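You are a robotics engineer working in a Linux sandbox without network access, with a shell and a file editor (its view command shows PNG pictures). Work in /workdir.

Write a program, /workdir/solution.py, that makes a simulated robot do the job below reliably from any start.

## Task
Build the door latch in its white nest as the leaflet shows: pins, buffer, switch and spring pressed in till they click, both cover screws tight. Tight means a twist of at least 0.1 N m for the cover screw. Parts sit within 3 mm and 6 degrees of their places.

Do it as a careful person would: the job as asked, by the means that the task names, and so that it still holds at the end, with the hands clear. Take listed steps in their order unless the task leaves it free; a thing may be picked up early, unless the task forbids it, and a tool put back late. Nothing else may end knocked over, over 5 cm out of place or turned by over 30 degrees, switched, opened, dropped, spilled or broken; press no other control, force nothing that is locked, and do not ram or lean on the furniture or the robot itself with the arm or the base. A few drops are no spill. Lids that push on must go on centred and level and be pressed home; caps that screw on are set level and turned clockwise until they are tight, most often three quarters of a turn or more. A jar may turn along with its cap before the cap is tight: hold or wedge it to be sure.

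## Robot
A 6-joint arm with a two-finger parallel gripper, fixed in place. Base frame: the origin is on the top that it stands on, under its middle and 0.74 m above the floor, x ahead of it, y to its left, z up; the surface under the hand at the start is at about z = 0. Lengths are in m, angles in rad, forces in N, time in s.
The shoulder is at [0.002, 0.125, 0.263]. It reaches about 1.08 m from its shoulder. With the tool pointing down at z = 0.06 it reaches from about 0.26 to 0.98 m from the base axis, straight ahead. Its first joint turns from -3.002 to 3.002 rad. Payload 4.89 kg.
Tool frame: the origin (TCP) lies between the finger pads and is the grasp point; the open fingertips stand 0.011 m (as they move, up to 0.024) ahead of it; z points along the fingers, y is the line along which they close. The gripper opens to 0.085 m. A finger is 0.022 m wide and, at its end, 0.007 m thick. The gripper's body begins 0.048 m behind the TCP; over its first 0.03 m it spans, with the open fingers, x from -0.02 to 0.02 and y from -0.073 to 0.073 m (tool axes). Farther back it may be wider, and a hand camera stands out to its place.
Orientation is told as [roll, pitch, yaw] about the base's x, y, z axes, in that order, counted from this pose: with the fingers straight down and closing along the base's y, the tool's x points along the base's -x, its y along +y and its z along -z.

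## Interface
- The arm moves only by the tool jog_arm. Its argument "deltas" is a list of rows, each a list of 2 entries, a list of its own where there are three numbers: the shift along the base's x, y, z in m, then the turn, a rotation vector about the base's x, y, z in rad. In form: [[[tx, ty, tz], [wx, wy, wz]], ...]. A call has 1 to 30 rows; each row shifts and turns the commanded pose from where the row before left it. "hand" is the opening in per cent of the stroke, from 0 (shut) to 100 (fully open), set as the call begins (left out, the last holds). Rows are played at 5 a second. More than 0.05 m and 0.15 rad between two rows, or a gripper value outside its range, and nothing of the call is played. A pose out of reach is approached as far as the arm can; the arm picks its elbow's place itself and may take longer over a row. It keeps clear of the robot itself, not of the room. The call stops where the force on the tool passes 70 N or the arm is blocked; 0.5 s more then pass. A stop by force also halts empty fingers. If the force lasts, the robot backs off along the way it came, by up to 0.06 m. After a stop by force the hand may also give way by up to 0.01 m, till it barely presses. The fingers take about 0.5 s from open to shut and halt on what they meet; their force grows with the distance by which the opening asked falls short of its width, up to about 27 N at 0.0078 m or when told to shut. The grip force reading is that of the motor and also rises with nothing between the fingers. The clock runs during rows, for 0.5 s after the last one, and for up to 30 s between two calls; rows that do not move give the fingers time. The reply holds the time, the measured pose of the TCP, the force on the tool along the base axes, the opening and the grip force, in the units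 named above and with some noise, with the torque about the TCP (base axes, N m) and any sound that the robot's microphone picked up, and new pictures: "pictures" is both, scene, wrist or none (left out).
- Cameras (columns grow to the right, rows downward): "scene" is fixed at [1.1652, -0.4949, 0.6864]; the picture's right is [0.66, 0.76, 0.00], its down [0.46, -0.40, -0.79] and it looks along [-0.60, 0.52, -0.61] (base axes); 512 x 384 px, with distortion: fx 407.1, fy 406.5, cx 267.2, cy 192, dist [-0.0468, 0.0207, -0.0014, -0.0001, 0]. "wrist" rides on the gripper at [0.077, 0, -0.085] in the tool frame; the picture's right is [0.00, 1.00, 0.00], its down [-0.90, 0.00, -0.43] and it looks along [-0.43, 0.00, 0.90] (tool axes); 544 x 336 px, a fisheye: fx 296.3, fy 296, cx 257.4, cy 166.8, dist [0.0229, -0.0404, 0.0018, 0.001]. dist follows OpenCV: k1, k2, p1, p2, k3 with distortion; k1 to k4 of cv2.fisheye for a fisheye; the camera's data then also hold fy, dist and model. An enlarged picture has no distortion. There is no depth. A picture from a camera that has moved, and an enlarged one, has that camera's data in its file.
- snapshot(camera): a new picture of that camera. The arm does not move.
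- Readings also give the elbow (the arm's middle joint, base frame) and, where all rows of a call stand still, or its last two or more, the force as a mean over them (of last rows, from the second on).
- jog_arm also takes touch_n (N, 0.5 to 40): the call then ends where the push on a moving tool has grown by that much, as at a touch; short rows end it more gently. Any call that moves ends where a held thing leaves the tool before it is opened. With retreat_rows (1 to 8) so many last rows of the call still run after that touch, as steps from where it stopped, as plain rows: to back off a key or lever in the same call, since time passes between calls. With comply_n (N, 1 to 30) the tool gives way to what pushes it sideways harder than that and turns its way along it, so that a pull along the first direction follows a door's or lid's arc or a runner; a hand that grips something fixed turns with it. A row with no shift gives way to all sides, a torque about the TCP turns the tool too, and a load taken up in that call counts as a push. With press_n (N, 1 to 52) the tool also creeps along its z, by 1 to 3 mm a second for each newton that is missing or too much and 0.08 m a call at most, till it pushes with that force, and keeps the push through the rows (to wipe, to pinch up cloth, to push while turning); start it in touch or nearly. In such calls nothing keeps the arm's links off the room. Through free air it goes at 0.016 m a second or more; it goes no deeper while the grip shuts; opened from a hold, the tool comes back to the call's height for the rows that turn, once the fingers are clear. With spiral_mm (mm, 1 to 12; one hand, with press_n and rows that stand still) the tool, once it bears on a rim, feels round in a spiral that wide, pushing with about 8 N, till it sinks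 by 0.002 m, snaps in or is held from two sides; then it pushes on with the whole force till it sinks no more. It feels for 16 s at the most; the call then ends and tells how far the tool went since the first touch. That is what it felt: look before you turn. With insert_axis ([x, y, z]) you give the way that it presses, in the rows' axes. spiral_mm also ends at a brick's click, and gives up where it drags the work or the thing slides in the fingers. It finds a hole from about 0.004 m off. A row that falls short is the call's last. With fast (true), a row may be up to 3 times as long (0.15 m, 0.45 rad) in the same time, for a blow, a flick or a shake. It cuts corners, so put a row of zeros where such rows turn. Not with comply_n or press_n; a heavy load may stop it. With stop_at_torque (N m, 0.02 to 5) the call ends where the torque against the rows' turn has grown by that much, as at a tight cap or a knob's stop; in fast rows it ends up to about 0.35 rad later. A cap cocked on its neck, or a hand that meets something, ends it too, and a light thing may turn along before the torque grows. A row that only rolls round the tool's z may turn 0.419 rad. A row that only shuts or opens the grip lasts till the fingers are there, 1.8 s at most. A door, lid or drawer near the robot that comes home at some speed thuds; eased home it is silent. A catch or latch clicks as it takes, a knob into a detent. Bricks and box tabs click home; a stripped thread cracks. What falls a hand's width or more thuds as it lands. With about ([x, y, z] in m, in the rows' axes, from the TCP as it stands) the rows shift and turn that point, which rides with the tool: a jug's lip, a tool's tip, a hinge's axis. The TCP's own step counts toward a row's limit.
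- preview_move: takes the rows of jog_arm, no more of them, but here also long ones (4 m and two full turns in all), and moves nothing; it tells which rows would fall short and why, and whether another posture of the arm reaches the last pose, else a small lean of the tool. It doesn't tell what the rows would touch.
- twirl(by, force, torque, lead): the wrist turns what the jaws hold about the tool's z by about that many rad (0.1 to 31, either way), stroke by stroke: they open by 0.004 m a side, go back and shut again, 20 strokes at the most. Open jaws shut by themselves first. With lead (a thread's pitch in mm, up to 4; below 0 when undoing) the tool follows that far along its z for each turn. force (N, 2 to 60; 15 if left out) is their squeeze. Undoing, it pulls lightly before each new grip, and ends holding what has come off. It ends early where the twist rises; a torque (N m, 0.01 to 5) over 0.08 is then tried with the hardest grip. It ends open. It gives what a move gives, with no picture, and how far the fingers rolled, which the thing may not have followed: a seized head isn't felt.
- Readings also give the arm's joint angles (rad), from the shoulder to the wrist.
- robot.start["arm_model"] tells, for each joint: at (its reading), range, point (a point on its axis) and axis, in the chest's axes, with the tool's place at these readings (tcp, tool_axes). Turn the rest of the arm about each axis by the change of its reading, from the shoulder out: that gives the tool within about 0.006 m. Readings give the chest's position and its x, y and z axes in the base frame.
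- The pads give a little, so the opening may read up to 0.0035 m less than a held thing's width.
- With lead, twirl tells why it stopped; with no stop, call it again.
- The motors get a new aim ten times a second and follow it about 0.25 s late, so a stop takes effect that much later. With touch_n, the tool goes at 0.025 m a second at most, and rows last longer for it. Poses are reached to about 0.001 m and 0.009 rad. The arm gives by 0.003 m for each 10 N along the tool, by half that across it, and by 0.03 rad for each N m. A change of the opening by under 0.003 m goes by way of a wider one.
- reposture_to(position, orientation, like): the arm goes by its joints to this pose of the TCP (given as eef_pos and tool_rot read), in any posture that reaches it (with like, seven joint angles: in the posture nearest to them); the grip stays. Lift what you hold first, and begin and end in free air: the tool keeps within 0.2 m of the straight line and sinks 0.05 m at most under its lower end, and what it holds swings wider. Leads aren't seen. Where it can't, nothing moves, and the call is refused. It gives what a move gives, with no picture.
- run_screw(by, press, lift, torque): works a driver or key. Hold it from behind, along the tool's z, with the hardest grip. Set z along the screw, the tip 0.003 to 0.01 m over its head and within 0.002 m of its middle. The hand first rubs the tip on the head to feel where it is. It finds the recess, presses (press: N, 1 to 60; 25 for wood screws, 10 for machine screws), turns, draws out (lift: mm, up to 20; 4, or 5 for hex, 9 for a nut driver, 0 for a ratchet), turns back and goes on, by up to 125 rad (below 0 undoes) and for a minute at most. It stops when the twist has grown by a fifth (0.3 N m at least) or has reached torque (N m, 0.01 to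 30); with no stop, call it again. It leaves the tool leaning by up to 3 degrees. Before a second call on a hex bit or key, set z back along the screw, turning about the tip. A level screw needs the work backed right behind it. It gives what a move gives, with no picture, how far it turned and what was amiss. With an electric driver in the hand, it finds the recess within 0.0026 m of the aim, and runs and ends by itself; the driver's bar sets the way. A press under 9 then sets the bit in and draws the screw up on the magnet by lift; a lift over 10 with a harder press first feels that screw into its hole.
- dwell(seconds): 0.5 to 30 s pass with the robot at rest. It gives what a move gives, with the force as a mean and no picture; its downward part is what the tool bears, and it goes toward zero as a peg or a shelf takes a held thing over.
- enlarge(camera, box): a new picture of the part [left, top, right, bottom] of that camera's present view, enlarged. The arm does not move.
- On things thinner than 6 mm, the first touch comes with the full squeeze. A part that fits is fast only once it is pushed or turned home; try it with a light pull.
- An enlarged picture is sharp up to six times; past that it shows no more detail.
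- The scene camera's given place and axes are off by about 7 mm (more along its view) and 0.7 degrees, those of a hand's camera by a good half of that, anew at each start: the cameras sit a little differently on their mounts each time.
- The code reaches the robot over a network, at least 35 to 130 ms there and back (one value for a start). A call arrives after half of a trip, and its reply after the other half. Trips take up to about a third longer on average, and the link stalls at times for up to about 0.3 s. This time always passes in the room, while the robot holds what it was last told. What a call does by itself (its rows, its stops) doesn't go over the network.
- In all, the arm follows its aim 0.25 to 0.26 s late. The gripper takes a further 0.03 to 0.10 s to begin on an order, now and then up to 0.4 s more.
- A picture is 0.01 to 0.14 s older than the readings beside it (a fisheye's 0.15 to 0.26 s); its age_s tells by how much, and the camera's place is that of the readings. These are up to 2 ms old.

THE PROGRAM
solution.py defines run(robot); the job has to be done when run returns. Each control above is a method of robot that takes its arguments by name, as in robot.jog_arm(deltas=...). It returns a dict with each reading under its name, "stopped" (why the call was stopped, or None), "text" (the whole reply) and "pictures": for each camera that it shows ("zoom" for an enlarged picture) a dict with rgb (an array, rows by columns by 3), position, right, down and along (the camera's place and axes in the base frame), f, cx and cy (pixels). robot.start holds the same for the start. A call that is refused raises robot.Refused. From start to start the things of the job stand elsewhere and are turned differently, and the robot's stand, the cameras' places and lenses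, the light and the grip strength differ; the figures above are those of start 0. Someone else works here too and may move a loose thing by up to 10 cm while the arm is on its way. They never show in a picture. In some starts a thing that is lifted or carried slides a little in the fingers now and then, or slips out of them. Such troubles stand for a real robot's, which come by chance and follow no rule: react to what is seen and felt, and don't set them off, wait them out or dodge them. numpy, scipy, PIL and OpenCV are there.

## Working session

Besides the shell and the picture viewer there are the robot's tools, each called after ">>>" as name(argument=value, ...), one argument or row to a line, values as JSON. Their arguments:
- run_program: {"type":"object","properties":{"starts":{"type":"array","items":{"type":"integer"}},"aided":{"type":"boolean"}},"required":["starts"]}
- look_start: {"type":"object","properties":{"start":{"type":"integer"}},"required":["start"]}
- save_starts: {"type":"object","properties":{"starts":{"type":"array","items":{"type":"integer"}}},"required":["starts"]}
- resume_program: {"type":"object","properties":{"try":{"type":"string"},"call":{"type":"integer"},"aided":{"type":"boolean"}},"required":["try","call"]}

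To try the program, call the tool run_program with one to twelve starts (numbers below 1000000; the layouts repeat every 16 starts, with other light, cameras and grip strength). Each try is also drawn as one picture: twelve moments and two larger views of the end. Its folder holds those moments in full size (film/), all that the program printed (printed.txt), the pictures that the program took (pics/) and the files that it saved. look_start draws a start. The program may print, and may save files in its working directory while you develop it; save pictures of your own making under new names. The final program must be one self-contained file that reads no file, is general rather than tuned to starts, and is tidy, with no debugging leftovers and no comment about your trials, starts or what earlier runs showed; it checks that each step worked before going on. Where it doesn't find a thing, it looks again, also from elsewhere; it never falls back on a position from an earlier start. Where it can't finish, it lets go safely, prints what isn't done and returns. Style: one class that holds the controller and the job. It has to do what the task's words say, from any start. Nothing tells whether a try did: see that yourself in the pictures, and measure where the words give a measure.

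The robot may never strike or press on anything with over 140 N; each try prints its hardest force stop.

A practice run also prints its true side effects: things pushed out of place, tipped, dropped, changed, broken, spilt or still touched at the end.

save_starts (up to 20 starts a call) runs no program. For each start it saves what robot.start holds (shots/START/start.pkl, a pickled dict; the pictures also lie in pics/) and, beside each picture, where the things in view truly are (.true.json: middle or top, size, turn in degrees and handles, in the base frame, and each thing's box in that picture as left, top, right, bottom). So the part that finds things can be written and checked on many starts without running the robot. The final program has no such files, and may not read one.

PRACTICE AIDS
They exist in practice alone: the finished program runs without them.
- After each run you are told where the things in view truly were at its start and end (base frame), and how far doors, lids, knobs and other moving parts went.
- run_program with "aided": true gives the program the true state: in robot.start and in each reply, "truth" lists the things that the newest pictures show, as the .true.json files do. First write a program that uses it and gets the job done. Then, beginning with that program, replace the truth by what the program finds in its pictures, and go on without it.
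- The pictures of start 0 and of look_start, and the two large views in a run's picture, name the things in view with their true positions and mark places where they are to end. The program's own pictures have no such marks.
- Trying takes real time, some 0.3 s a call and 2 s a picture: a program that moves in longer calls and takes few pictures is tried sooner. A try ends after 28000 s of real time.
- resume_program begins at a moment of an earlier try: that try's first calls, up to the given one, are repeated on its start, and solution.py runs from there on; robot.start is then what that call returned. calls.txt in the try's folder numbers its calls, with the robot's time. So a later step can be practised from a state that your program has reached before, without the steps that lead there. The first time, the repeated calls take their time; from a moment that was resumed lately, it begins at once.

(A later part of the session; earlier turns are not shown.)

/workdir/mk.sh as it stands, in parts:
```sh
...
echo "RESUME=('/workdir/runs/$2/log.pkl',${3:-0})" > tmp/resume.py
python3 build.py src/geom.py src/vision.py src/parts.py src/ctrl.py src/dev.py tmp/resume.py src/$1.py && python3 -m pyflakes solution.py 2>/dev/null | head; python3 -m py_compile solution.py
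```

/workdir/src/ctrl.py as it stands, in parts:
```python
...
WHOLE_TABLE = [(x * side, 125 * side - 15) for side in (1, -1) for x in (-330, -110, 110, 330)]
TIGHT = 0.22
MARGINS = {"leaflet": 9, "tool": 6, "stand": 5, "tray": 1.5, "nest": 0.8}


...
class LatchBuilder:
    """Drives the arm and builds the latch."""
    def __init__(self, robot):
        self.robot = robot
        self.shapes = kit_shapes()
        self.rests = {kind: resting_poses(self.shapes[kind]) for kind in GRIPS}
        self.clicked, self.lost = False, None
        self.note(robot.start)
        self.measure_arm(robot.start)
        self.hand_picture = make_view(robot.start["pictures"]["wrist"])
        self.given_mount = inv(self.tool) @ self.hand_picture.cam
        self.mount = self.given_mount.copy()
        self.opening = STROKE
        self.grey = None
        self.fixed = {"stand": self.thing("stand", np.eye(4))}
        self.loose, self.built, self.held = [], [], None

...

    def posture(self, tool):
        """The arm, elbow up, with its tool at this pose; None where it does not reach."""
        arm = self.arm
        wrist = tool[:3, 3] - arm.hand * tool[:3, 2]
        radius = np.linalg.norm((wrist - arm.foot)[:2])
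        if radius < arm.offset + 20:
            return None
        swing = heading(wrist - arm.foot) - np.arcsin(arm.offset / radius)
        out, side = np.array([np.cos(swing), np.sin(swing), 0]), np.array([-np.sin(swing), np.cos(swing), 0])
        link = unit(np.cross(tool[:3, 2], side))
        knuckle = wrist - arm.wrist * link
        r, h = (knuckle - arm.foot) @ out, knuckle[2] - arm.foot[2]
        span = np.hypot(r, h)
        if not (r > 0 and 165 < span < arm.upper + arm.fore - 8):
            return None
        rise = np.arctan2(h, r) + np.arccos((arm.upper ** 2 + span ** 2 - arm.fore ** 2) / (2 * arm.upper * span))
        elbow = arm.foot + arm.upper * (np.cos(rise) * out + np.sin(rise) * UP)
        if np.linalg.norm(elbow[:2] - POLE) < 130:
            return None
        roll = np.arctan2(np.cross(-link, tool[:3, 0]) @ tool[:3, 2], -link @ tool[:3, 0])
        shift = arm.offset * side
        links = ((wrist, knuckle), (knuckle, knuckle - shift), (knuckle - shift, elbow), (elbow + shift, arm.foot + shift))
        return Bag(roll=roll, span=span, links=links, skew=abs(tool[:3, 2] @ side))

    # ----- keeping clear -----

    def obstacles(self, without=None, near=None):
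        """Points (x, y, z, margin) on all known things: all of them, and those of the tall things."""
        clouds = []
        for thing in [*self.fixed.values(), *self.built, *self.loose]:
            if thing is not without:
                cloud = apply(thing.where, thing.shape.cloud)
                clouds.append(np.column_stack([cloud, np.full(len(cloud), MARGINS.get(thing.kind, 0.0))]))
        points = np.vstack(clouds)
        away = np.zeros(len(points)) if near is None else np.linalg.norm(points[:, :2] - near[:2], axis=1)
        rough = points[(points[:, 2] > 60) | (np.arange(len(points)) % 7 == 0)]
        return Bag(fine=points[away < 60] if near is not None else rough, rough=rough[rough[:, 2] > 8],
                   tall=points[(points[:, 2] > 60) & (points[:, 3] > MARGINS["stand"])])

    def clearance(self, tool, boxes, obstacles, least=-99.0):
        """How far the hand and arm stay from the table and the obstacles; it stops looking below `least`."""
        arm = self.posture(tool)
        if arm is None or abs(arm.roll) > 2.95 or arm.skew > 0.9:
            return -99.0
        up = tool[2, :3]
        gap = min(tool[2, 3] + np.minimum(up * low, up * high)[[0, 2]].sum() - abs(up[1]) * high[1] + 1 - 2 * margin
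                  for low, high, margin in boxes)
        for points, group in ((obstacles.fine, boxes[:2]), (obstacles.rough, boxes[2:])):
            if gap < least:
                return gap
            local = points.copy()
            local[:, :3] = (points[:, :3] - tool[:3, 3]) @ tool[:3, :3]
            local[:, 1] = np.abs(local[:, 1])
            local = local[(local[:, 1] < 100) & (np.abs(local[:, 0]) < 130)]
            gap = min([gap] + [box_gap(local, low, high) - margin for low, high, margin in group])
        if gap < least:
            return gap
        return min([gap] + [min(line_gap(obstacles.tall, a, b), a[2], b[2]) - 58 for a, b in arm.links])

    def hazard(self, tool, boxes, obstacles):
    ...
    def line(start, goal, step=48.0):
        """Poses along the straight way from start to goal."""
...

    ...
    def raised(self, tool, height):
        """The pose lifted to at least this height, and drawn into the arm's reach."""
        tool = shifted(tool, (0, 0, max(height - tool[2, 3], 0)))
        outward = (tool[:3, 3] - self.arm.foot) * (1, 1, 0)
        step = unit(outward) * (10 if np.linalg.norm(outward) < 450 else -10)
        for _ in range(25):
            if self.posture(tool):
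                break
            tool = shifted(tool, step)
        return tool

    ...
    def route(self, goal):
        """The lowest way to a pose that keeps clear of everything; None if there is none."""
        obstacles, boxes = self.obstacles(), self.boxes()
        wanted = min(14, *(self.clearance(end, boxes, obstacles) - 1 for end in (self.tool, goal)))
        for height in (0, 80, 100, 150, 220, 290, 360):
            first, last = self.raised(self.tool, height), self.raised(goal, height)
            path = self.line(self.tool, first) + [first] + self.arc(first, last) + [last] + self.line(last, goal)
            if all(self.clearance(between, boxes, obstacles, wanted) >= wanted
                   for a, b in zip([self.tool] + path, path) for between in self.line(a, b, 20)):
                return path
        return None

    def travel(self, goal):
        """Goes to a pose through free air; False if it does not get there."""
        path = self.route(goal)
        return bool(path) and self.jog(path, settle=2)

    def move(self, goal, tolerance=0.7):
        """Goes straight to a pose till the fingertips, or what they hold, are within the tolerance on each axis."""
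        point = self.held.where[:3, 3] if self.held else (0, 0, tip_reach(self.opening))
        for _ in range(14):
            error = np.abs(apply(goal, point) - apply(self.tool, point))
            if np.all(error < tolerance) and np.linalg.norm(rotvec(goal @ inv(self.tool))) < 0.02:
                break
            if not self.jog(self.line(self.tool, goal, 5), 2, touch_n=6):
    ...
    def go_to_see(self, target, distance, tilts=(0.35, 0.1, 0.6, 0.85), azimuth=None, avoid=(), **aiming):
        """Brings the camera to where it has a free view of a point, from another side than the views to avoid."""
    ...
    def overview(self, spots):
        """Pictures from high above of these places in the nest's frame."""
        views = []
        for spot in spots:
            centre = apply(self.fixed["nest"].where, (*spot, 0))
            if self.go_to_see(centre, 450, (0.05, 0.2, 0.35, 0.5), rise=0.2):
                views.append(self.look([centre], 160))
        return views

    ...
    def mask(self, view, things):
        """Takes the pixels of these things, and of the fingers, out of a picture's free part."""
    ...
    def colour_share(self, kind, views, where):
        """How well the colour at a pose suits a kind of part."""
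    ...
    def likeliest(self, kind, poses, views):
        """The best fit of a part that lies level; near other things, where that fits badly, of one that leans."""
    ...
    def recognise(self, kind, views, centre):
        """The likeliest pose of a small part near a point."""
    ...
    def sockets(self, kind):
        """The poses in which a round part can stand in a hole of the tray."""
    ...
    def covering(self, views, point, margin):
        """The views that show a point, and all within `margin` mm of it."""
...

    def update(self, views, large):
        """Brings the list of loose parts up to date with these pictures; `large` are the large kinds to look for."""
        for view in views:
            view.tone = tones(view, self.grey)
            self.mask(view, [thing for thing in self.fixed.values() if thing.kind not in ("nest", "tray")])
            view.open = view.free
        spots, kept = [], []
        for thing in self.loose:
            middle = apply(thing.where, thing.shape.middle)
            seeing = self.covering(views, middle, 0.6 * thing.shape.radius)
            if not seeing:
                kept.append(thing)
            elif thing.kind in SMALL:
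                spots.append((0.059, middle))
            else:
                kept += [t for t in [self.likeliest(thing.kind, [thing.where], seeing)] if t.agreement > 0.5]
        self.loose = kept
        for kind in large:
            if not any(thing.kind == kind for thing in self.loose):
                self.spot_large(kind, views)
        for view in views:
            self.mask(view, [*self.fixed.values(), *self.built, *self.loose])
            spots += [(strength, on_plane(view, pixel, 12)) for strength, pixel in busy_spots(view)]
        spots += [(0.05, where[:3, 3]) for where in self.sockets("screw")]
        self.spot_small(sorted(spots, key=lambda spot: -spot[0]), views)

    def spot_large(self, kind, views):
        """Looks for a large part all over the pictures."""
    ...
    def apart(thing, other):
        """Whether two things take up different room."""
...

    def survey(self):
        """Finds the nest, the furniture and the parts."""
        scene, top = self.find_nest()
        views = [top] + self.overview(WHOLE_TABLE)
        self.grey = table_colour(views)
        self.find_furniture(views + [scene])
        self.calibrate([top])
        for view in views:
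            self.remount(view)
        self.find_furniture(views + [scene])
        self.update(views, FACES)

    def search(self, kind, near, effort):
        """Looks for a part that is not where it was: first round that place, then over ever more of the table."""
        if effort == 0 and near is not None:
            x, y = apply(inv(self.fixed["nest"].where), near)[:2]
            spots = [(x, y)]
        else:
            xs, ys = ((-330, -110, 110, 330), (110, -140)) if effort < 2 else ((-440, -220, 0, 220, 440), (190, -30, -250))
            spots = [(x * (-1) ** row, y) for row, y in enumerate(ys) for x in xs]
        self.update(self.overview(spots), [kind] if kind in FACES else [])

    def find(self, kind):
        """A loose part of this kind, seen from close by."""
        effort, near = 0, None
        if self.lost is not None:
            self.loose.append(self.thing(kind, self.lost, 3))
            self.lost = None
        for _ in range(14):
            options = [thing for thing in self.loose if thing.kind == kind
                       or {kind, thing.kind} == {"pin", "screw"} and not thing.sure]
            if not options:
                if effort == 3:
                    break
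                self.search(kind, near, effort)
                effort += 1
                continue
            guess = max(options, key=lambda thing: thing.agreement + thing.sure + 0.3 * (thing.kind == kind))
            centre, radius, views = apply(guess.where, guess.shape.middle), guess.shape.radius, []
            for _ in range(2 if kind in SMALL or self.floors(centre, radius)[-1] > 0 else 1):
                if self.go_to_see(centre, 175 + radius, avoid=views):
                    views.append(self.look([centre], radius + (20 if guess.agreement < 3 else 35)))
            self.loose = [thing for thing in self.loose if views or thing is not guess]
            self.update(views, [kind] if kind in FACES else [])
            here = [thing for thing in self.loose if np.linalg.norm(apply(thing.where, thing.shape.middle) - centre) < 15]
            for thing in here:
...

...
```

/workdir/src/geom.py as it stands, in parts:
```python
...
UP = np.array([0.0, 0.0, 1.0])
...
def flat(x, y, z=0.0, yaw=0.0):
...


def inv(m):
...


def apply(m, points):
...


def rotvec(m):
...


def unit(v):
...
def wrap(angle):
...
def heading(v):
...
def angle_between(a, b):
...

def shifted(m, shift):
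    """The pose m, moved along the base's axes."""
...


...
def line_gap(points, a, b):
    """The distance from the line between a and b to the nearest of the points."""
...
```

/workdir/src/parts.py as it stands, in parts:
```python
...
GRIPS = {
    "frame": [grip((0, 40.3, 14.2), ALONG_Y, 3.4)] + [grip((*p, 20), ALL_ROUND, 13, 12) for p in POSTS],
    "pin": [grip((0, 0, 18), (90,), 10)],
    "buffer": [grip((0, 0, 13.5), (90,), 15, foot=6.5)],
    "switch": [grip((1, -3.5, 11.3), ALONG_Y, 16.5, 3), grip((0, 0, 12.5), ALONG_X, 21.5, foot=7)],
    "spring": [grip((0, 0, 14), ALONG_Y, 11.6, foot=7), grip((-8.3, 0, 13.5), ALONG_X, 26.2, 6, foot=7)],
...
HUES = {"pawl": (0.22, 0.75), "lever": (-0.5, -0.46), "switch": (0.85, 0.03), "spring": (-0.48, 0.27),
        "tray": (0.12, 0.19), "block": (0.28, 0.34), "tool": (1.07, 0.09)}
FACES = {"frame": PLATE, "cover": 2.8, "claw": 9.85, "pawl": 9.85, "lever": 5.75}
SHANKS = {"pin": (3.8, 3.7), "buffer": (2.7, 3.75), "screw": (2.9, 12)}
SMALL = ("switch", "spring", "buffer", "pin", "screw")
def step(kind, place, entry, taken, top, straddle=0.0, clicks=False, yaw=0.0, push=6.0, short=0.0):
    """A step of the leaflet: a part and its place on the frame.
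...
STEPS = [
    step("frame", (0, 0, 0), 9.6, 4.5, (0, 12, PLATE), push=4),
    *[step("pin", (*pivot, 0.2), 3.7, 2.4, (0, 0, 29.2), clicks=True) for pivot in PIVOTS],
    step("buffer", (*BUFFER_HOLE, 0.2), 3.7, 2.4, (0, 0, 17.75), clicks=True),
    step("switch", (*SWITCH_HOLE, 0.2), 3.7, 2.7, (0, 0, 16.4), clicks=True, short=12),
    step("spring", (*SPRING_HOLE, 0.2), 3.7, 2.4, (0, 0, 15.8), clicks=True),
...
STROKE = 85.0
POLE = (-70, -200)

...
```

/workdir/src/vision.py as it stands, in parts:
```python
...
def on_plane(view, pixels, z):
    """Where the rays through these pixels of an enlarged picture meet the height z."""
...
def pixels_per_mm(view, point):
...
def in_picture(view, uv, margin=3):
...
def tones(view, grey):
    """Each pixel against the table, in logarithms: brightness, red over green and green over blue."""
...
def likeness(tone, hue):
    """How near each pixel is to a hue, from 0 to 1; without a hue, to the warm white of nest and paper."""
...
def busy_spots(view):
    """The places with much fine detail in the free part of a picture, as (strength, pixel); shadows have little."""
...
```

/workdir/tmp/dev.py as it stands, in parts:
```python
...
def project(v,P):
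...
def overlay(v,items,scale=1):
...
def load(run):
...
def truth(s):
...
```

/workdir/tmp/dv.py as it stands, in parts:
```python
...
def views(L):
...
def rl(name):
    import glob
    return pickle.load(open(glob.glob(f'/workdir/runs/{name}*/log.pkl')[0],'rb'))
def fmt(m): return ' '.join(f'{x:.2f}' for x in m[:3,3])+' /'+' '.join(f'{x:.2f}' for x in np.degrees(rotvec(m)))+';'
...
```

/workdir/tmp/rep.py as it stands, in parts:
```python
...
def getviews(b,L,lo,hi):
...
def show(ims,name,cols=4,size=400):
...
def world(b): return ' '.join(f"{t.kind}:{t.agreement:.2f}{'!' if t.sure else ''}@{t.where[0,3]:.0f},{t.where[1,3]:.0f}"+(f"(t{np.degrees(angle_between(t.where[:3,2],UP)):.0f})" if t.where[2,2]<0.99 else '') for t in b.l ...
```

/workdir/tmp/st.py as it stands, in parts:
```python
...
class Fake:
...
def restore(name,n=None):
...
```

View /workdir/tmp/a.png

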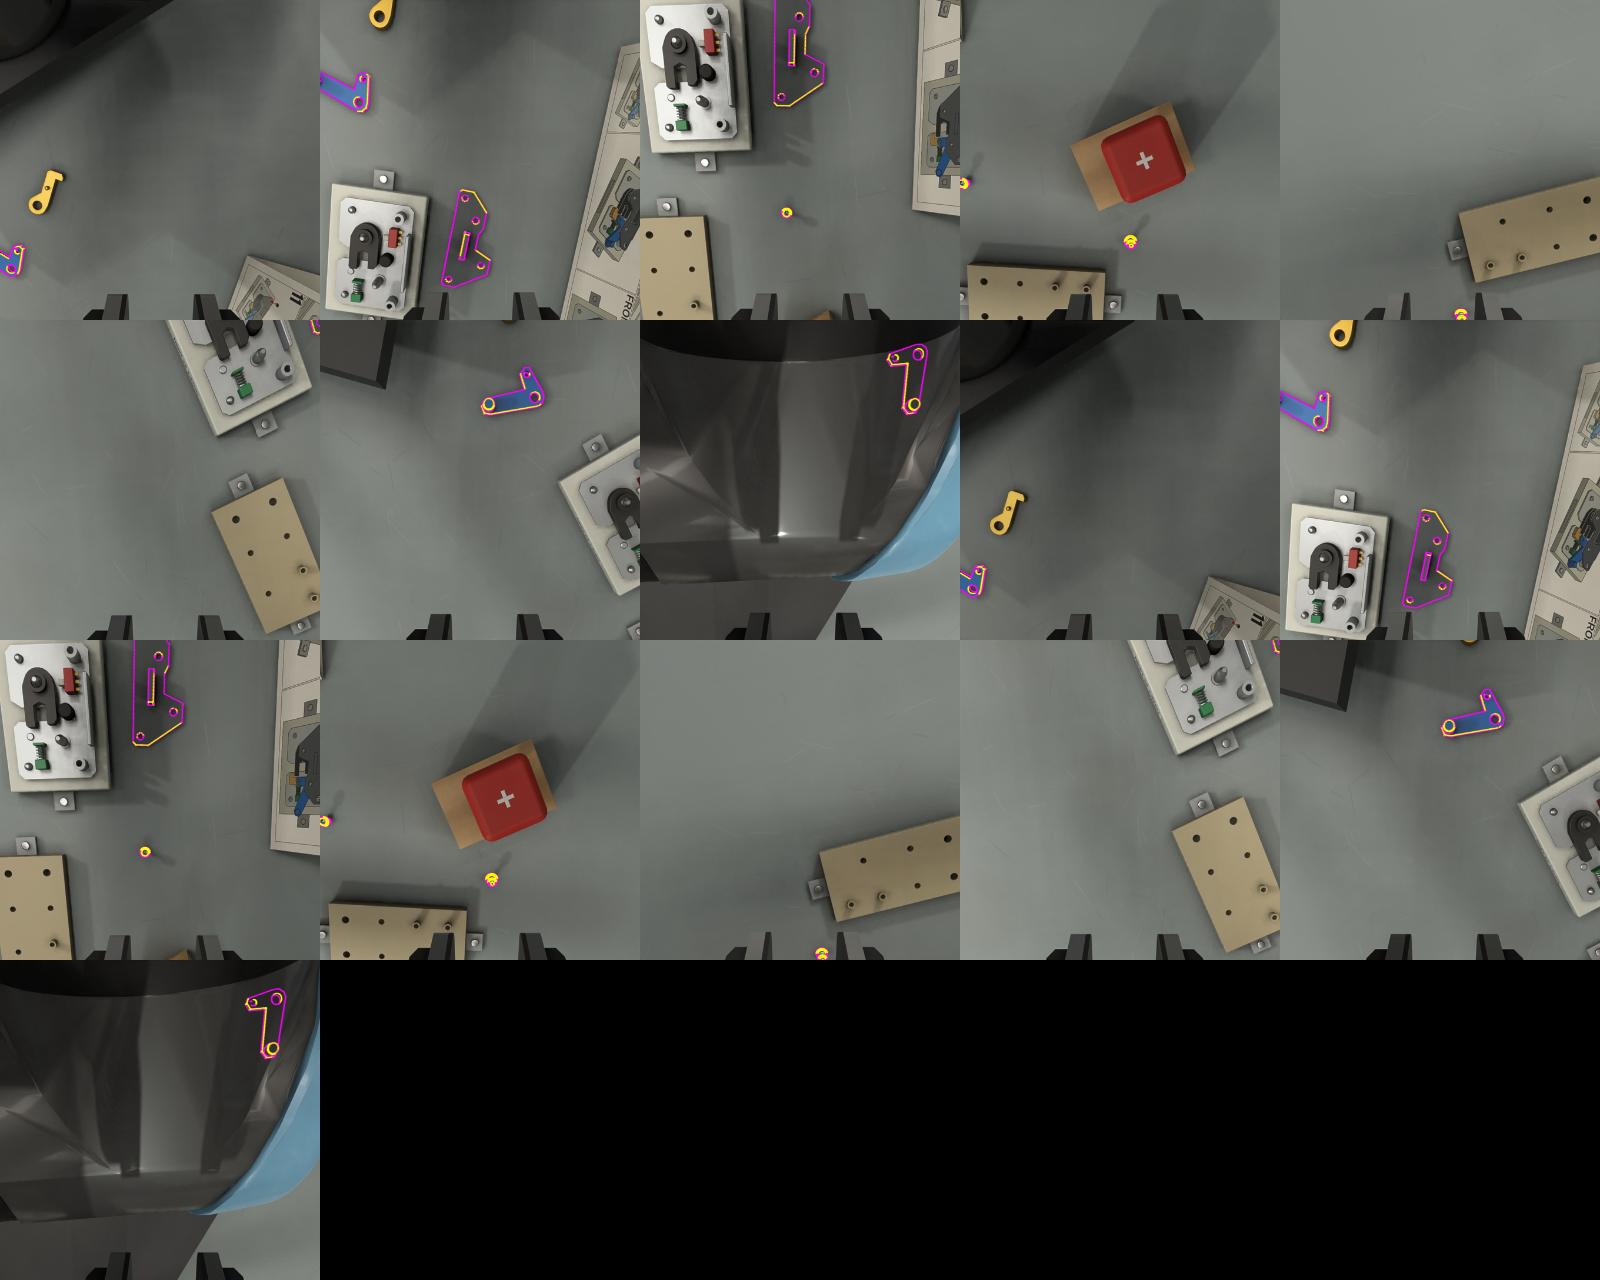

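```bash
cd /workdir; cat > tmp/t2.py <<'E'
import sys,time; sys.path.insert(0,'tmp')
from rep import *
ims=[]
for run,mark,lo,hi in (('035_start10',180,181,184),('035_start10',180,195,198),('035_start10',180,213,216),('035_start1',144,158,161),('035_start1',144,171,174),('035_start10',373,374,377)):
    b,L=restore(run,mark); print(run,world(b))
    V=getviews(b,L,lo,hi); print([v.n for v in V])
    t=time.time(); b.update(V,[]); print(world(b),time.time()-t)
    ims+=[overlay(v,[(t.shape,t.where) for t in b.loose]) for v in V]
show(ims,'tmp/a.png',4,400)
E
python3 tmp/t2.py
```

```text
035_start10 cover:0.82@126,700 claw:0.89@-105,486 pawl:0.89@20,533 lever:0.81@199,224 pin:0.47@442,621 screw:0.46@275,464(t77) screw:0.63@368,712
[182, 184]
cover:0.82@126,700 claw:0.88@-105,486 pawl:0.90@20,534 lever:0.81@199,224 pin:0.47@442,621 screw:0.46@275,464(t77) screw:0.63@368,712 4.383421421051025
035_start10 cover:0.82@126,700 claw:0.89@-105,486 pawl:0.89@20,533 lever:0.81@199,224 pin:0.47@442,621 screw:0.46@275,464(t77) screw:0.63@368,712
[196, 198]
cover:0.82@126,700 claw:0.89@-105,486 pawl:0.89@20,533 lever:0.81@199,224 pin:0.47@442,621 screw:0.63@368,712 screw:0.40@277,466(t180) 2.004179000854492
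035_start10 cover:0.82@126,700 claw:0.89@-105,486 pawl:0.89@20,533 lever:0.81@199,224 pin:0.47@442,621 screw:0.46@275,464(t77) screw:0.63@368,712
[214, 216]
cover:0.82@126,700 claw:0.89@-105,486 pawl:0.89@20,533 lever:0.81@199,224 pin:0.47@442,621 screw:0.63@368,712 screw:0.44@276,461(t77) 1.310450792312622Traceback (most recent call last):
  File "/workdir/tmp/t2.py", line 5, in <module>
    b,L=restore(run,mark); print(run,world(b))
        ~~~~~~~^^^^^^^^^^
  File "/workdir/tmp/st.py", line 8, in restore
    S=L['state'] if n is None else L['marks'][n]
                                   ~~~~~~~~~~^^^
KeyError: 144
```

View /workdir/tmp/a.png

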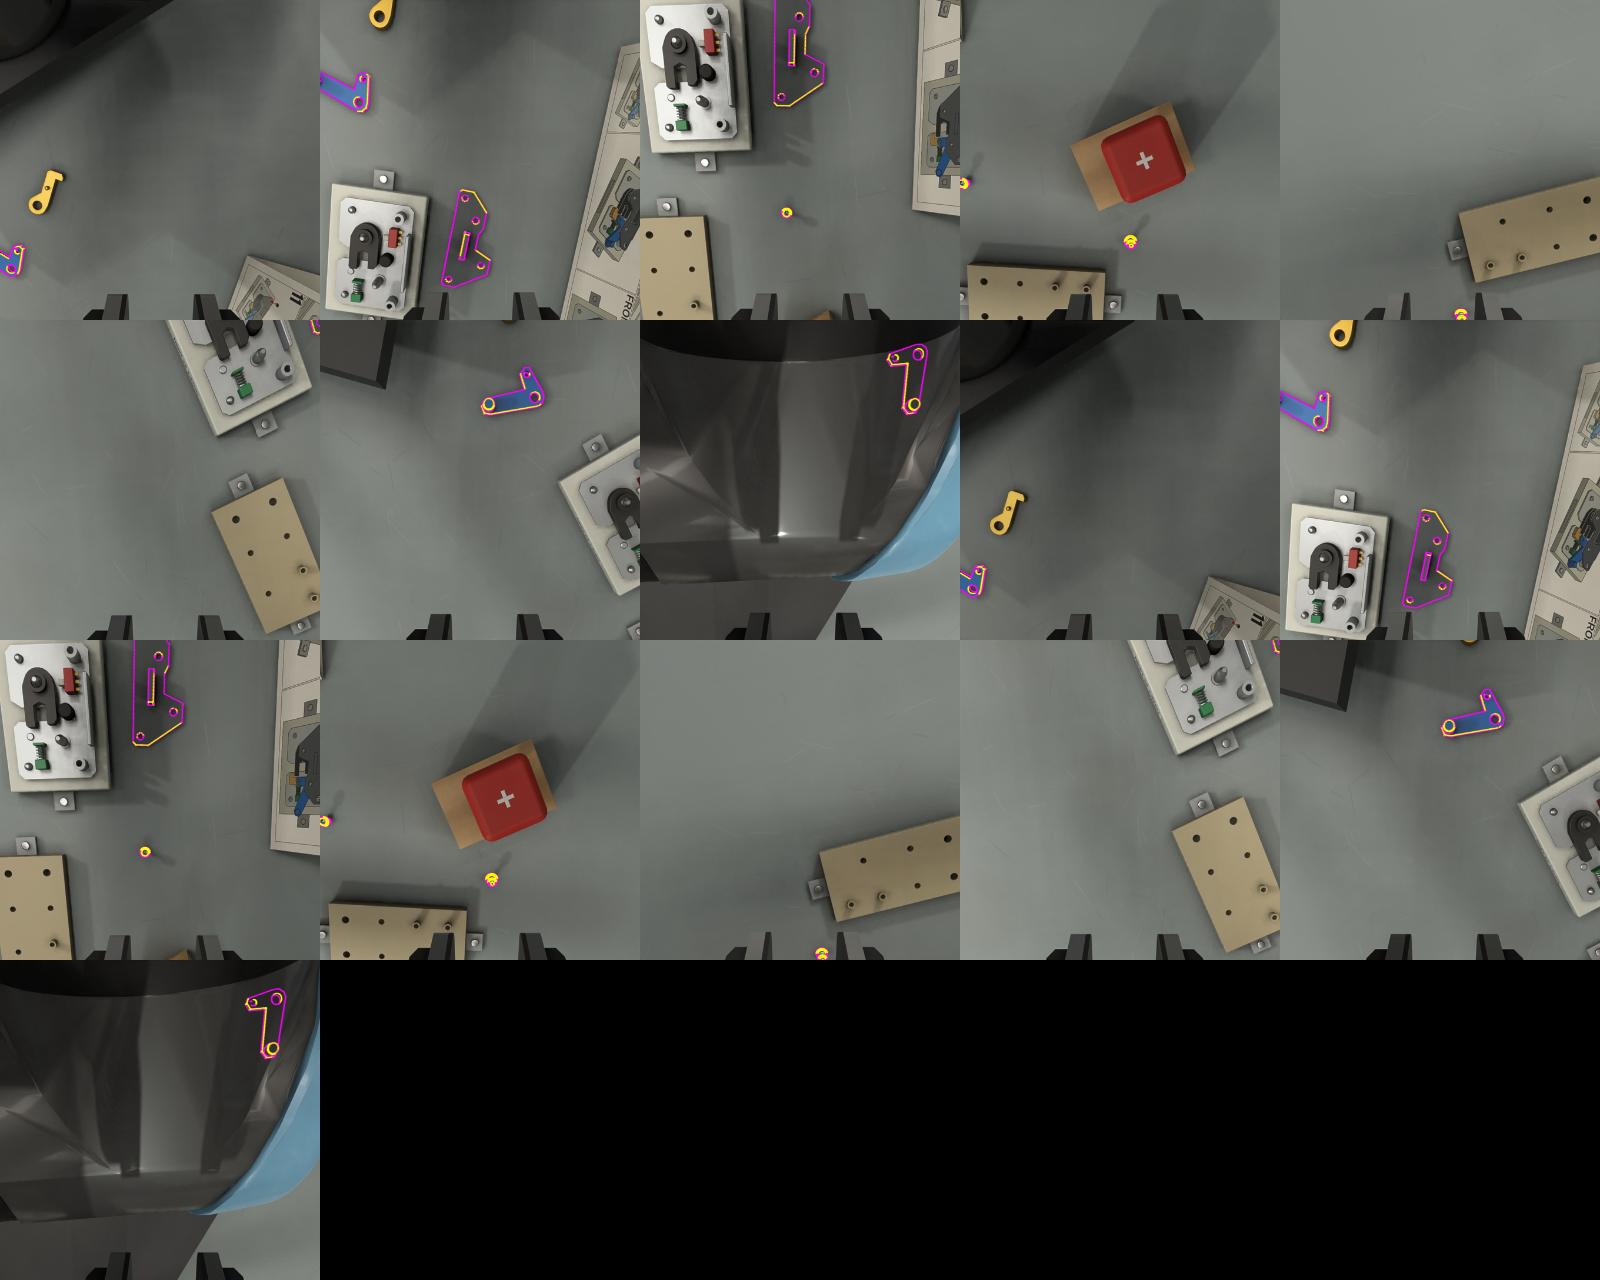

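```bash
cd /workdir; rm -rf tmp/src_bak3; cp -r src tmp/src_bak3; cat > tmp/ed.py <<'E'
def sub(path,*pairs):
    s=open(path).read()
    for a,b in zip(pairs[::2],pairs[1::2]):
        assert s.count(a)==1,(s.count(a),a)
        s=s.replace(a,b)
    open(path,'w').write(s)
def redef(path,name,text):
    import re
    s=open(path).read()
    m=re.search(r'^( *)def '+name+r'\(.*?\n(?=\n+(?:\1(?:def |@|# -)|[A-Za-z#@]))',s+'\n\nX',re.S|re.M)
    assert m,name
    s=s[:m.start()]+text.strip('\n')+('\n' if text.strip() else '')+s[m.end()+(0 if text.strip() else 1):]
    open(path,'w').write(s)
E
python3 - <<'E'
import sys; sys.path.insert(0,'tmp')
from ed import *
C='src/ctrl.py'
redef(C,'posture','''
    def posture(self, tool):
        """The arm, elbow up, with its tool at this pose; None where it does not reach.

        `reach` and `play` tell in mm how far the elbow and the other joints are from their limits;
        `links` are the arm's pieces as (end, end, radius)."""
        arm = self.arm
        wrist = tool[:3, 3] - arm.hand * tool[:3, 2]
        radius = np.linalg.norm((wrist - arm.foot)[:2])
        if radius < arm.offset + 20:
            return None
        swing = heading(wrist - arm.foot) - np.arcsin(arm.offset / radius)
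        out, side = np.array([np.cos(swing), np.sin(swing), 0]), np.array([-np.sin(swing), np.cos(swing), 0])
        link = unit(np.cross(tool[:3, 2], side))
        knuckle = wrist - arm.wrist * link
        r, h = (knuckle - arm.foot) @ out, knuckle[2] - arm.foot[2]
        span = np.hypot(r, h)
        if not (r > 0 and 100 < span < arm.upper + arm.fore):
            return None
        rise = np.arctan2(h, r) + np.arccos((arm.upper ** 2 + span ** 2 - arm.fore ** 2) / (2 * arm.upper * span))
        upper, shift = arm.upper * (np.cos(rise) * out + np.sin(rise) * UP), arm.offset * side
        roll = np.arctan2(np.cross(-link, tool[:3, 0]) @ tool[:3, 2], -link @ tool[:3, 0])
        links = ((wrist, knuckle, 58), (knuckle, knuckle - shift, 58), (knuckle - shift, arm.foot + upper, 72),
                 (arm.foot + shift + upper, arm.foot + shift + 0.4 * upper, 72))
        reach = min(span - 160, arm.upper + arm.fore - 3 - span, upper @ out + 115)
        play = 60 * min(3.03 - abs(roll), 0.98 - abs(tool[:3, 2] @ side), abs(wrap(swing - POLE_HEADING)) - 0.6)
        return Bag(roll=roll, span=span, links=links, reach=reach, play=play)
''')
redef(C,'obstacles','''
    def obstacles(self, without=None, near=None):
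        """Points (x, y, z, margin) on all known things: many of them near a place, and fewer all over."""
        clouds = []
        for thing in [*self.fixed.values(), *self.built, *self.loose]:
            if thing is not without:
                cloud = apply(thing.where, thing.shape.cloud)
                clouds.append(np.column_stack([cloud, np.full(len(cloud), MARGINS.get(thing.kind, 0.0))]))
        points = np.vstack(clouds)
        rough = points[(points[:, 2] > LOW_THINGS) | (np.arange(len(points)) % 7 == 0)]
        fine = rough if near is None else points[np.linalg.norm(points[:, :2] - near[:2], axis=1) < 60]
        return Bag(fine=fine, rough=rough[rough[:, 2] > 8], tall=rough[rough[:, 2] > LOW_THINGS][::3])
''')
sub(C,'''    def clearance(self, tool, boxes, obstacles, least=-99.0):
        """How far the hand and arm stay from the table and the obstacles; it stops looking below `least`."""
        arm = self.posture(tool)
        if arm is None or abs(arm.roll) > 2.95 or arm.skew > 0.9:
''','''    def clearance(self, tool, boxes, obstacles, least=-99.0, reserve=5.0):
        """How far the hand and arm stay from the table and the obstacles; it stops looking below `least`."""
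        arm = self.posture(tool)
        if arm is None or min(arm.reach, arm.play) < reserve:
''',
'''        return min([gap] + [min(line_gap(obstacles.tall, a, b), a[2], b[2]) - 58 for a, b in arm.links])
''','''        return min([gap] + [min(line_gap(obstacles.tall, a, b), min(a[2], b[2]) - LOW_THINGS) - radius
                            for a, b, radius in arm.links])
''',
'''TIGHT = 0.22
''','''TIGHT = 0.22
LOW_THINGS = 58
''',
'''        for _ in range(25):
            if self.posture(tool):
                break
''','''        for _ in range(25):
            arm = self.posture(tool)
            if arm and arm.reach > 4:
                break
''',
'''        wanted = min(14, *(self.clearance(end, boxes, obstacles) - 1 for end in (self.tool, goal)))
''','''        wanted = np.clip(min(self.clearance(end, boxes, obstacles, reserve=0) for end in (self.tool, goal)) - 1, 0.3, 14)
''',
'''            if all(self.clearance(between, boxes, obstacles, wanted) >= wanted
''','''            if all(self.clearance(between, boxes, obstacles, wanted, 0) >= wanted
''',
'''        self.clicked, self.lost = False, None
''','''        self.clicked, self.lost, self.failures = False, None, []
''')
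redef(C,'travel','''
    def travel(self, goal):
        """Goes to a pose through free air; False if there is no way, or if it was stopped and has gone back."""
        start, path = self.tool, self.route(goal)
        if path and not self.jog(path, settle=2):
            path = [start] + path
            last = int(np.argmin([remoteness(self.tool, passed) for passed in path]))
            back = path[:max(last, 1)][::-1]
            self.jog(self.line(self.tool, back[0]) + back[1:], settle=2)
            return False
        return bool(path)
''')
sub('src/geom.py','''def shifted(m, shift):''','''def remoteness(a, b):
    """How far two poses are apart, with a radian counted as 100 mm."""
    return np.linalg.norm((a - b)[:3, 3]) + 100 * np.linalg.norm(rotvec(a @ inv(b)))


def shifted(m, shift):''')
sub('src/parts.py','POLE = (-70, -200)','POLE_HEADING = -2.15')
sub(C,'''            if self.go_to_see(centre, 450, (0.05, 0.2, 0.35, 0.5), rise=0.2):
''','''            if np.linalg.norm((centre - self.arm.foot)[:2]) > 110 and self.go_to_see(
                    centre, 450, (0.05, 0.2, 0.35, 0.5, 0.65), rise=0.2):
''')
E
grep -n "def update" -A62 src/ctrl.py | head -5; cat > tmp/t_cov.py <<'E'
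import sys,time; sys.path.insert(0,'tmp')
from rep import *
b0,L=restore('035_start1'); v0=views(L)[3]
ims=[]
for s in [0,1,2,3,4,5,6,7,8,9,10,12,13,14,15]:
    st=pickle.load(open(f'shots/{s}/start.pkl','rb')); b=LatchBuilder(Fake(st))
    N,M=pickle.load(open('/workdir/tmp/cal1.pkl','rb'))[s]
    b.fixed['nest']=b.thing('nest',N); fails=[0]; nrows=[0]
    def jog(goals,settle=0,**k):
        if goals: b.tool=goals[-1]; nrows[0]+=len(goals)
        return True
    b.jog=jog
    tr=b.travel
    def travel(g):
        r=tr(g); fails[0]+=not r; return r
    b.travel=travel
    def look(points,margin):
        v=Bag(**vars(v0)); b.hand_picture.cam=b.tool@b.mount; cam=b.tool@b.mount
        z=unit(np.array(points[0])-cam[:3,3]); x=unit(np.cross(cam[:3,1],z)); cam[:3,:3]=np.c_[x,np.cross(z,x),z]; v.cam=cam
        v.tilt=np.degrees(angle_between(z,-UP)); return v
    b.look=look
    b.jog(b.line(b.tool,b.raised(b.tool,340)))
    b.go_to_see(N[:3,3],440,(0.05,0.25,0.45),rise=0.2); top=look([N[:3,3]],0)
    t=time.time(); V=b.overview(WHOLE_TABLE)
    T=truth(s); miss=[]
    for n,t_ in T.items():
        if any(k in n for k in ('latch','pin','buffer','switch','spring','cover screw','lever')):
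            p=np.array(t_['centre'])*1000
            if not any(in_picture(v,project(v,p),40) for v in V+[top]): miss.append(n)
    print(s,len(V),[round(v.tilt) for v in V],'fails',fails,'rows',nrows,miss,f'{time.time()-t:.1f}')
E
python3 tmp/t_cov.py
```

```text
471:    def update(self, views, large):
472-        """Brings the list of loose parts up to date with these pictures; `large` are the large kinds to look for."""
473-        for view in views:
474-            view.tone = tones(view, self.grey)
475-            self.mask(view, [thing for thing in self.fixed.values() if thing.kind not in ("nest", "tray")])
0 8 [20, 3, 3, 3, 3, 3, 3, 37] fails [0] rows [136] ['rubber buffer'] 0.5
1 7 [29, 3, 3, 3, 3, 3, 29] fails [0] rows [98] [] 0.4
2 8 [3, 3, 3, 3, 3, 3, 3, 37] fails [0] rows [108] [] 0.5
3 8 [3, 3, 3, 3, 3, 3, 3, 37] fails [0] rows [112] [] 0.5
4 8 [29, 3, 3, 3, 3, 3, 3, 29] fails [0] rows [135] ['pivot pin2', 'rubber buffer'] 0.5
5 8 [29, 3, 3, 3, 3, 3, 3, 37] fails [0] rows [144] ['cover screw2'] 0.5
6 8 [3, 3, 3, 3, 3, 3, 3, 37] fails [0] rows [124] ['cover screw2'] 0.5Traceback (most recent call last):
  File "/workdir/tmp/t_cov.py", line 7, in <module>
    N,M=pickle.load(open('/workdir/tmp/cal1.pkl','rb'))[s]
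        ~~~~~~~~~~~~~~~~~~~~~~~~~~~~~~~~~~~~~~~~~~~~~~~^^^
KeyError: 7
```

```bash
cd /workdir; grep -n "POLE\|remoteness" src/*.py | head; python3 - <<'E'
import sys; sys.path.insert(0,'tmp')
from rep import *
b0,L=restore('035_start1')
for v in views(L)[:9]: print(v.n,v.rgb.shape,v.f,v.c,v.cam[:3,3],v.cam[:3,2])
C=pickle.load(open('/workdir/tmp/cal1.pkl','rb')); print(list(C))
for s in C:
    N=C[s][0]; T=truth(s)
    P=np.array([apply(inv(N),np.array(t['centre'])*1000) for n,t in T.items() if any(k in n for k in ('latch','pin','buffer','switch','spring','cover screw','lever'))])
    print(s,N[:2,3],np.degrees(heading(N[:3,0])).round(),P.min(0)[:2],P.max(0)[:2], np.linalg.norm(apply(N,P)[:,:2]-(60,0),axis=1).max().round())
E
```

```text
src/ctrl.py:90:        play = 60 * min(3.03 - abs(roll), 0.98 - abs(tool[:3, 2] @ side), abs(wrap(swing - POLE_HEADING)) - 0.6)
src/ctrl.py:218:            last = int(np.argmin([remoteness(self.tool, passed) for passed in path]))
src/geom.py:63:def remoteness(a, b):
src/parts.py:137:POLE_HEADING = -2.15
3 (544, 544, 3) [795.8 795.8] [277.8 462.4] [199.39 561.5  439.73] [ 0.14  0.2  -0.97]
5 (544, 544, 3) [637.2 637.2] [265.9 426.4] [-113.22  397.24  449.08] [-0.01  0.24 -0.97]
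7 (544, 544, 3) [645.9 645.9] [280. 424.] [ 26.45 554.14 451.33] [ 0.07  0.23 -0.97]
9 (544, 544, 3) [632.9 632.9] [270.1 426.7] [171.64 727.01 447.15] [ 0.24  0.09 -0.97]
11 (544, 544, 3) [636.1 636.1] [274.3 428.7] [297.49 744.05 422.86] [ 0.16  0.5  -0.85]
13 (544, 544, 3) [636.8 636.8] [271.5 425.9] [521.15 738.59 448.23] [ 0.03 -0.24 -0.97]
15 (544, 544, 3) [636.1 636.1] [271.5 428.5] [354.32 544.08 450.44] [ 0.18  0.16 -0.97]
17 (544, 544, 3) [632.9 632.9] [267.2 426.9] [202.23 385.47 448.16] [ 0.17  0.18 -0.97]
19 (544, 544, 3) [547.7 547.7] [280.5 373. ] [111.15 582.62 236.85] [ 0.44 -0.02 -0.9 ]
[0, 1, 2, 3, 4, 5, 6, 8, 9, 10, 13, 14]
0 [600.16 119.85] 0.0 [-382.15 -188.13] [357.69 133.21] 901.0
1 [449.8  170.01] 1.0 [-316.65 -167.22] [295.45 166.3 ] 714.0
2 [499.89 219.89] 0.0 [-321.96 -191.85] [398.01 127.13] 850.0
3 [500.11 270.13] -0.0 [-350.16 -223.24] [288.02 180.86] 738.0
4 [599.79  70.09] 0.0 [-358.75 -185.83] [346.11 127.74] 888.0
5 [ 438.42 -268.59] -45.0 [-273.6  -263.39] [346.32 114.64] 811.0
6 [549.83 220.08] -0.0 [-391.9  -157.53] [401.47 204.51] 897.0
8 [ 228.98 -599.65] 89.0 [-354.96 -224.34] [371.25  93.91] 959.0
9 [499.9  270.05] 1.0 [-354.43 -230.03] [256.79 150.58] 713.0
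10 [197.78 579.73] 45.0 [-276.39 -243.66] [331.29 143.65] 893.0
13 [549.7  270.01] 0.0 [-291.29 -218.83] [370.17 166.48] 872.0
14 [599.84 220.21] 1.0 [-359.55 -180.79] [268.23 232.84] 844.0
```

```bash
cd /workdir; sed -i "s#glob.glob(f'/workdir/runs/{name}\*/log.pkl')\[0\]#(glob.glob(f'/workdir/runs/{name}/log.pkl') or glob.glob(f'/workdir/runs/{name}*/log.pkl'))[0]#" tmp/dv.py
sed -i 's/for s in \[0,1,2,3,4,5,6,7,8,9,10,12,13,14,15\]/for s in [0,1,2,3,4,5,6,8,9,10,13,14]/; s/v=Bag(\*\*vars(v0));/v=Bag(**vars(v0)); v.c=np.array([272,272]); v.f=np.array([636,636]);/' tmp/t_cov.py; python3 tmp/t_cov.py; sed -n '/    def update/,/    def plan/p' src/ctrl.py | head -5
```

```text
0 8 [20, 3, 3, 3, 3, 3, 3, 37] fails [0] rows [136] [] 0.5
1 7 [29, 3, 3, 3, 3, 3, 29] fails [0] rows [98] [] 0.5
2 8 [3, 3, 3, 3, 3, 3, 3, 37] fails [0] rows [108] [] 0.5
3 8 [3, 3, 3, 3, 3, 3, 3, 37] fails [0] rows [112] [] 0.5
4 8 [29, 3, 3, 3, 3, 3, 3, 29] fails [0] rows [135] [] 0.5
5 8 [29, 3, 3, 3, 3, 3, 3, 37] fails [0] rows [144] [] 0.5
6 8 [3, 3, 3, 3, 3, 3, 3, 37] fails [0] rows [124] [] 0.5
8 8 [37, 29, 29, 29, 3, 3, 3, 29] fails [0] rows [111] [] 0.3
9 8 [3, 3, 3, 3, 3, 3, 3, 37] fails [0] rows [109] [] 0.5
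10 8 [3, 3, 3, 20, 3, 3, 3, 29] fails [0] rows [127] [] 0.5
13 8 [3, 3, 3, 3, 3, 3, 3, 37] fails [0] rows [121] [] 0.5
14 8 [3, 3, 3, 3, 3, 3, 3, 29] fails [0] rows [124] [] 0.5
    def update(self, views, large):
        """Brings the list of loose parts up to date with these pictures; `large` are the large kinds to look for."""
        for view in views:
            view.tone = tones(view, self.grey)
            self.mask(view, [thing for thing in self.fixed.values() if thing.kind not in ("nest", "tray")])
```

```bash
cd /workdir; python3 - <<'E'
import sys; sys.path.insert(0,'tmp')
from ed import *
C='src/ctrl.py'
redef(C,'update','''
    def update(self, views, wanted):
        """Brings the list of loose parts up to date with these pictures; the wanted kinds are sought all over them."""
        for view in views:
            view.tone = tones(view, self.grey)
            self.mask(view, [thing for thing in self.fixed.values() if thing.kind not in ("nest", "tray")])
            view.open = view.free
        spots, kept = [], []
        for thing in self.loose:
            middle = apply(thing.where, thing.shape.middle)
            seeing = self.covering(views, middle, 0.6 * thing.shape.radius)
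            if not seeing:
                kept.append(thing)
            elif thing.kind in SHANKS:
                spots.append((0.059, middle))
            elif thing.kind in FACES:
                kept += [t for t in [self.likeliest(thing.kind, [thing.where], seeing)] if t.agreement > 0.5]
        self.loose = kept
        missing = [step.kind for step in STEPS[len(self.built):]]
        for kind in missing:
            if not any(thing.kind == kind for thing in self.loose):
                if kind in FACES and kind in wanted:
                    self.spot_large(kind, views)
                elif kind in SMALL and kind in HUES:
                    self.spot_coloured(kind, views)
        for view in views:
            self.mask(view, [*self.fixed.values(), *self.built, *self.loose])
            spots += [(strength, on_plane(view, pixel, 12)) for strength, pixel in busy_spots(view)]
        spots += [(0.05, where[:3, 3]) for where in self.sockets("screw")]
        thorough = any(kind in wanted for kind in SHANKS)
        self.spot_grey([spot for spot in spots if thorough or spot[0] > 0.055], [k for k in SHANKS if k in missing], views)

    def spot_coloured(self, kind, views):
        """Looks for a small part where the pictures have most of its colour."""
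        spots = []
        for view in views:
            scale = pixels_per_mm(view, on_plane(view, np.array(view.rgb.shape[1::-1]) / 2, 0))
            colour = cv2.GaussianBlur(likeness(view.tone, HUES[kind]) * view.open, (0, 0), 3 * scale)
            _, peak, _, pixel = cv2.minMaxLoc(colour)
            if peak > 0.2:
                spots.append((peak, on_plane(view, pixel, 10)))
        for _, centre in sorted(spots, key=lambda spot: -spot[0])[:3]:
            seeing = self.covering(views, centre, 5)
            thing = seeing and self.recognise(kind, seeing, centre)
            if thing and thing.agreement > 0.3:
                self.loose.append(thing)
                return
''')
redef(C,'spot_small','''
    def spot_grey(self, spots, kinds, views):
        """Tries these kinds of part at each (strength, place); a strong spot is kept even if they fit it badly."""
        tried = []
        for strength, centre in sorted(spots, key=lambda spot: -spot[0]):
            seeing = self.covering(views, centre, 5)
            if not seeing or len(tried) > 30 or any(np.linalg.norm((centre - other)[:2]) < 5 for other in tried):
                continue
            if any(np.linalg.norm((apply(thing.where, thing.shape.cloud) - centre)[:, :2], axis=1).min() < 4
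                   for thing in self.loose):
                continue
            tried.append(centre)
            found = [self.recognise(kind, seeing, centre) for kind in kinds
                     if self.colour_share(kind, seeing, flat(*centre[:2])) > 0.3]
            found = [thing for thing in found if thing.agreement > (0.3 if strength > 0.06 else 0.6)]
            if found:
                thing = max(found, key=lambda item: item.evidence)
                if all(self.apart(thing, other) for other in self.loose + self.built):
                    self.loose.append(thing)
''')
sub(C,'self.update(views, FACES)','self.update(views, GRIPS)',
'self.update(self.overview(spots), [kind] if kind in FACES else [])','self.update(self.overview(spots), [kind])',
'''            self.update(views, [kind] if kind in FACES else [])
''','''            self.update(views, [kind])
            earlier = views
''',
'''        effort, near = 0, None
''','''        effort, near, earlier = 0, None, []
''',
'if self.go_to_see(centre, 175 + radius, avoid=views):','if self.go_to_see(centre, 175 + radius, avoid=views + earlier):')
E
cat > tmp/t3.py <<'E'
import sys,time; sys.path.insert(0,'tmp')
from rep import *
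import re
for run in ('035_start1','035_start5','035_start9','035_start10'):
    L=rl(run); marks=sorted(L['marks']); b,L=restore(run,marks[0]); b.loose=[]
    V=[v for v in getviews(b,L,0,marks[0]) if v.cam[2,3]>330]
    t=time.process_time(); b.update(V,GRIPS); print(run,len(V),world(b),f'{time.process_time()-t:.0f}s')
for run,mark,lo,hi,kind in (('035_start10',180,181,184,'spring'),('035_start10',180,195,198,'spring'),('035_start10',180,199,212,'spring'),('035_start1',144,145,148,'spring'),('035_start1',144,158,161,'spring'),('035_start1',144,171,174,'spring'),('035_start10',373,374,377,'screw'),('035_start10',373,378,387,'screw'),('035_start5',171,172,185,'pawl')):
    b,L=restore(run,mark); print(run,world(b))
    V=getviews(b,L,lo,hi); print([v.n for v in V])
    t=time.time(); b.update(V,[kind]); print('   ->',world(b),f'{time.time()-t:.0f}s')
E
python3 tmp/t3.py
```

```text
035_start1 9 frame:0.95@360,3 switch:0.76@487,44 spring:0.80@571,68(t12) claw:0.87@168,215 pawl:0.92@115,299 lever:0.93@418,313 cover:0.80@527,309 buffer:0.89@745,200 pin:0.67@620,232 screw:0.50@642,287 pin:0.47@587,165 pin:0.83@345,318 65s
035_start5 9 frame:0.89@295,-420 switch:0.68@401,-604 spring:0.78@622,-283(t12) claw:0.86@275,-268 lever:0.54@293,-172 cover:0.81@505,-162 pin:0.60@609,-308 buffer:0.89@398,-463 pin:0.73@367,-291 pin:0.50@707,-490 pin:0.69@605,-350 50s
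035_start9 9 frame:0.94@487,103 switch:0.76@521,398 spring:0.65@608,263(t90) pawl:0.82@352,197 lever:0.87@448,442 cover:0.68@361,300 pin:0.67@570,179 pin:0.58@759,146 pin:0.68@692,42 buffer:0.88@604,216 pin:0.66@657,369 buffer:0.38@124,169(t90) 44s
035_start10 8 frame:0.81@109,398 switch:0.73@299,541 spring:0.66@268,483(t12) claw:0.89@-105,486 pawl:0.89@20,533 lever:0.81@199,224 cover:0.85@126,700 pin:0.69@62,635 pin:0.47@442,621 pin:0.68@259,704 buffer:0.72@432,802(t90) screw:0.75@369,712 48s
035_start10 cover:0.82@126,700 claw:0.89@-105,486 pawl:0.89@20,533 lever:0.81@199,224 pin:0.47@442,621 screw:0.46@275,464(t77) screw:0.63@368,712
[182, 184]
   -> cover:0.82@126,700 claw:0.88@-105,486 pawl:0.90@20,534 lever:0.81@199,224 pin:0.47@442,621 screw:0.46@275,464(t77) screw:0.63@368,712 0s
035_start10 cover:0.82@126,700 claw:0.89@-105,486 pawl:0.89@20,533 lever:0.81@199,224 pin:0.47@442,621 screw:0.46@275,464(t77) screw:0.63@368,712
[196, 198]
   -> cover:0.82@126,700 claw:0.89@-105,486 pawl:0.89@20,533 lever:0.81@199,224 pin:0.47@442,621 screw:0.63@368,712 spring:0.81!@269,483(t12) 2s
035_start10 cover:0.82@126,700 claw:0.89@-105,486 pawl:0.89@20,533 lever:0.81@199,224 pin:0.47@442,621 screw:0.46@275,464(t77) screw:0.63@368,712
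[200, 202, 204, 206, 208, 210, 212]
   -> cover:0.90@127,700 claw:0.88@-105,486 pawl:0.90@20,533 lever:0.85@199,224 spring:0.65@269,483(t12) screw:0.47@441,618 screw:0.76@369,712 5s
035_start1 cover:0.80@527,309 claw:0.87@168,215 pawl:0.92@115,299 lever:0.93@418,313 screw:0.50@642,287 pin:0.47@587,165 spring:0.80@571,68(t12)
[146, 148]
   -> cover:0.80@527,309 claw:0.87@168,215 pawl:0.92@115,299 lever:0.93@418,313 screw:0.50@642,287 pin:0.47@587,165 spring:0.65!@571,68(t12) 2s
035_start1 cover:0.80@527,309 claw:0.87@168,215 pawl:0.92@115,299 lever:0.93@418,313 screw:0.50@642,287 pin:0.47@587,165 spring:0.80@571,68(t12)
[159, 161]
   -> cover:0.80@527,309 claw:0.87@168,215 pawl:0.92@115,299 lever:0.93@418,313 screw:0.50@642,287 pin:0.47@587,165 spring:0.80@571,68(t12) screw:0.48@501,57(t131) 1s
035_start1 cover:0.80@527,309 claw:0.87@168,215 pawl:0.92@115,299 lever:0.93@418,313 screw:0.50@642,287 pin:0.47@587,165 spring:0.80@571,68(t12)
[172, 174]
   -> cover:0.80@527,309 claw:0.87@168,215 pawl:0.92@115,299 lever:0.93@418,313 screw:0.50@642,287 pin:0.47@587,165 spring:0.80@571,68(t12) screw:0.52@501,57(t131) 1s
035_start10 
[375, 377]
   ->  0s
035_start10 
[379, 381, 383, 385, 387]
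   -> screw:0.84@369,712 17s
035_start5 cover:0.81@505,-162 lever:0.54@293,-172 pin:0.50@707,-490 screw:0.61!@609,-310
[173, 175, 177, 179, 181, 183, 185]
   -> cover:0.79@505,-162 lever:0.83@293,-173 pawl:0.74@243,-98 screw:0.66@610,-310 screw:0.62@705,-493(t180) 6s
```

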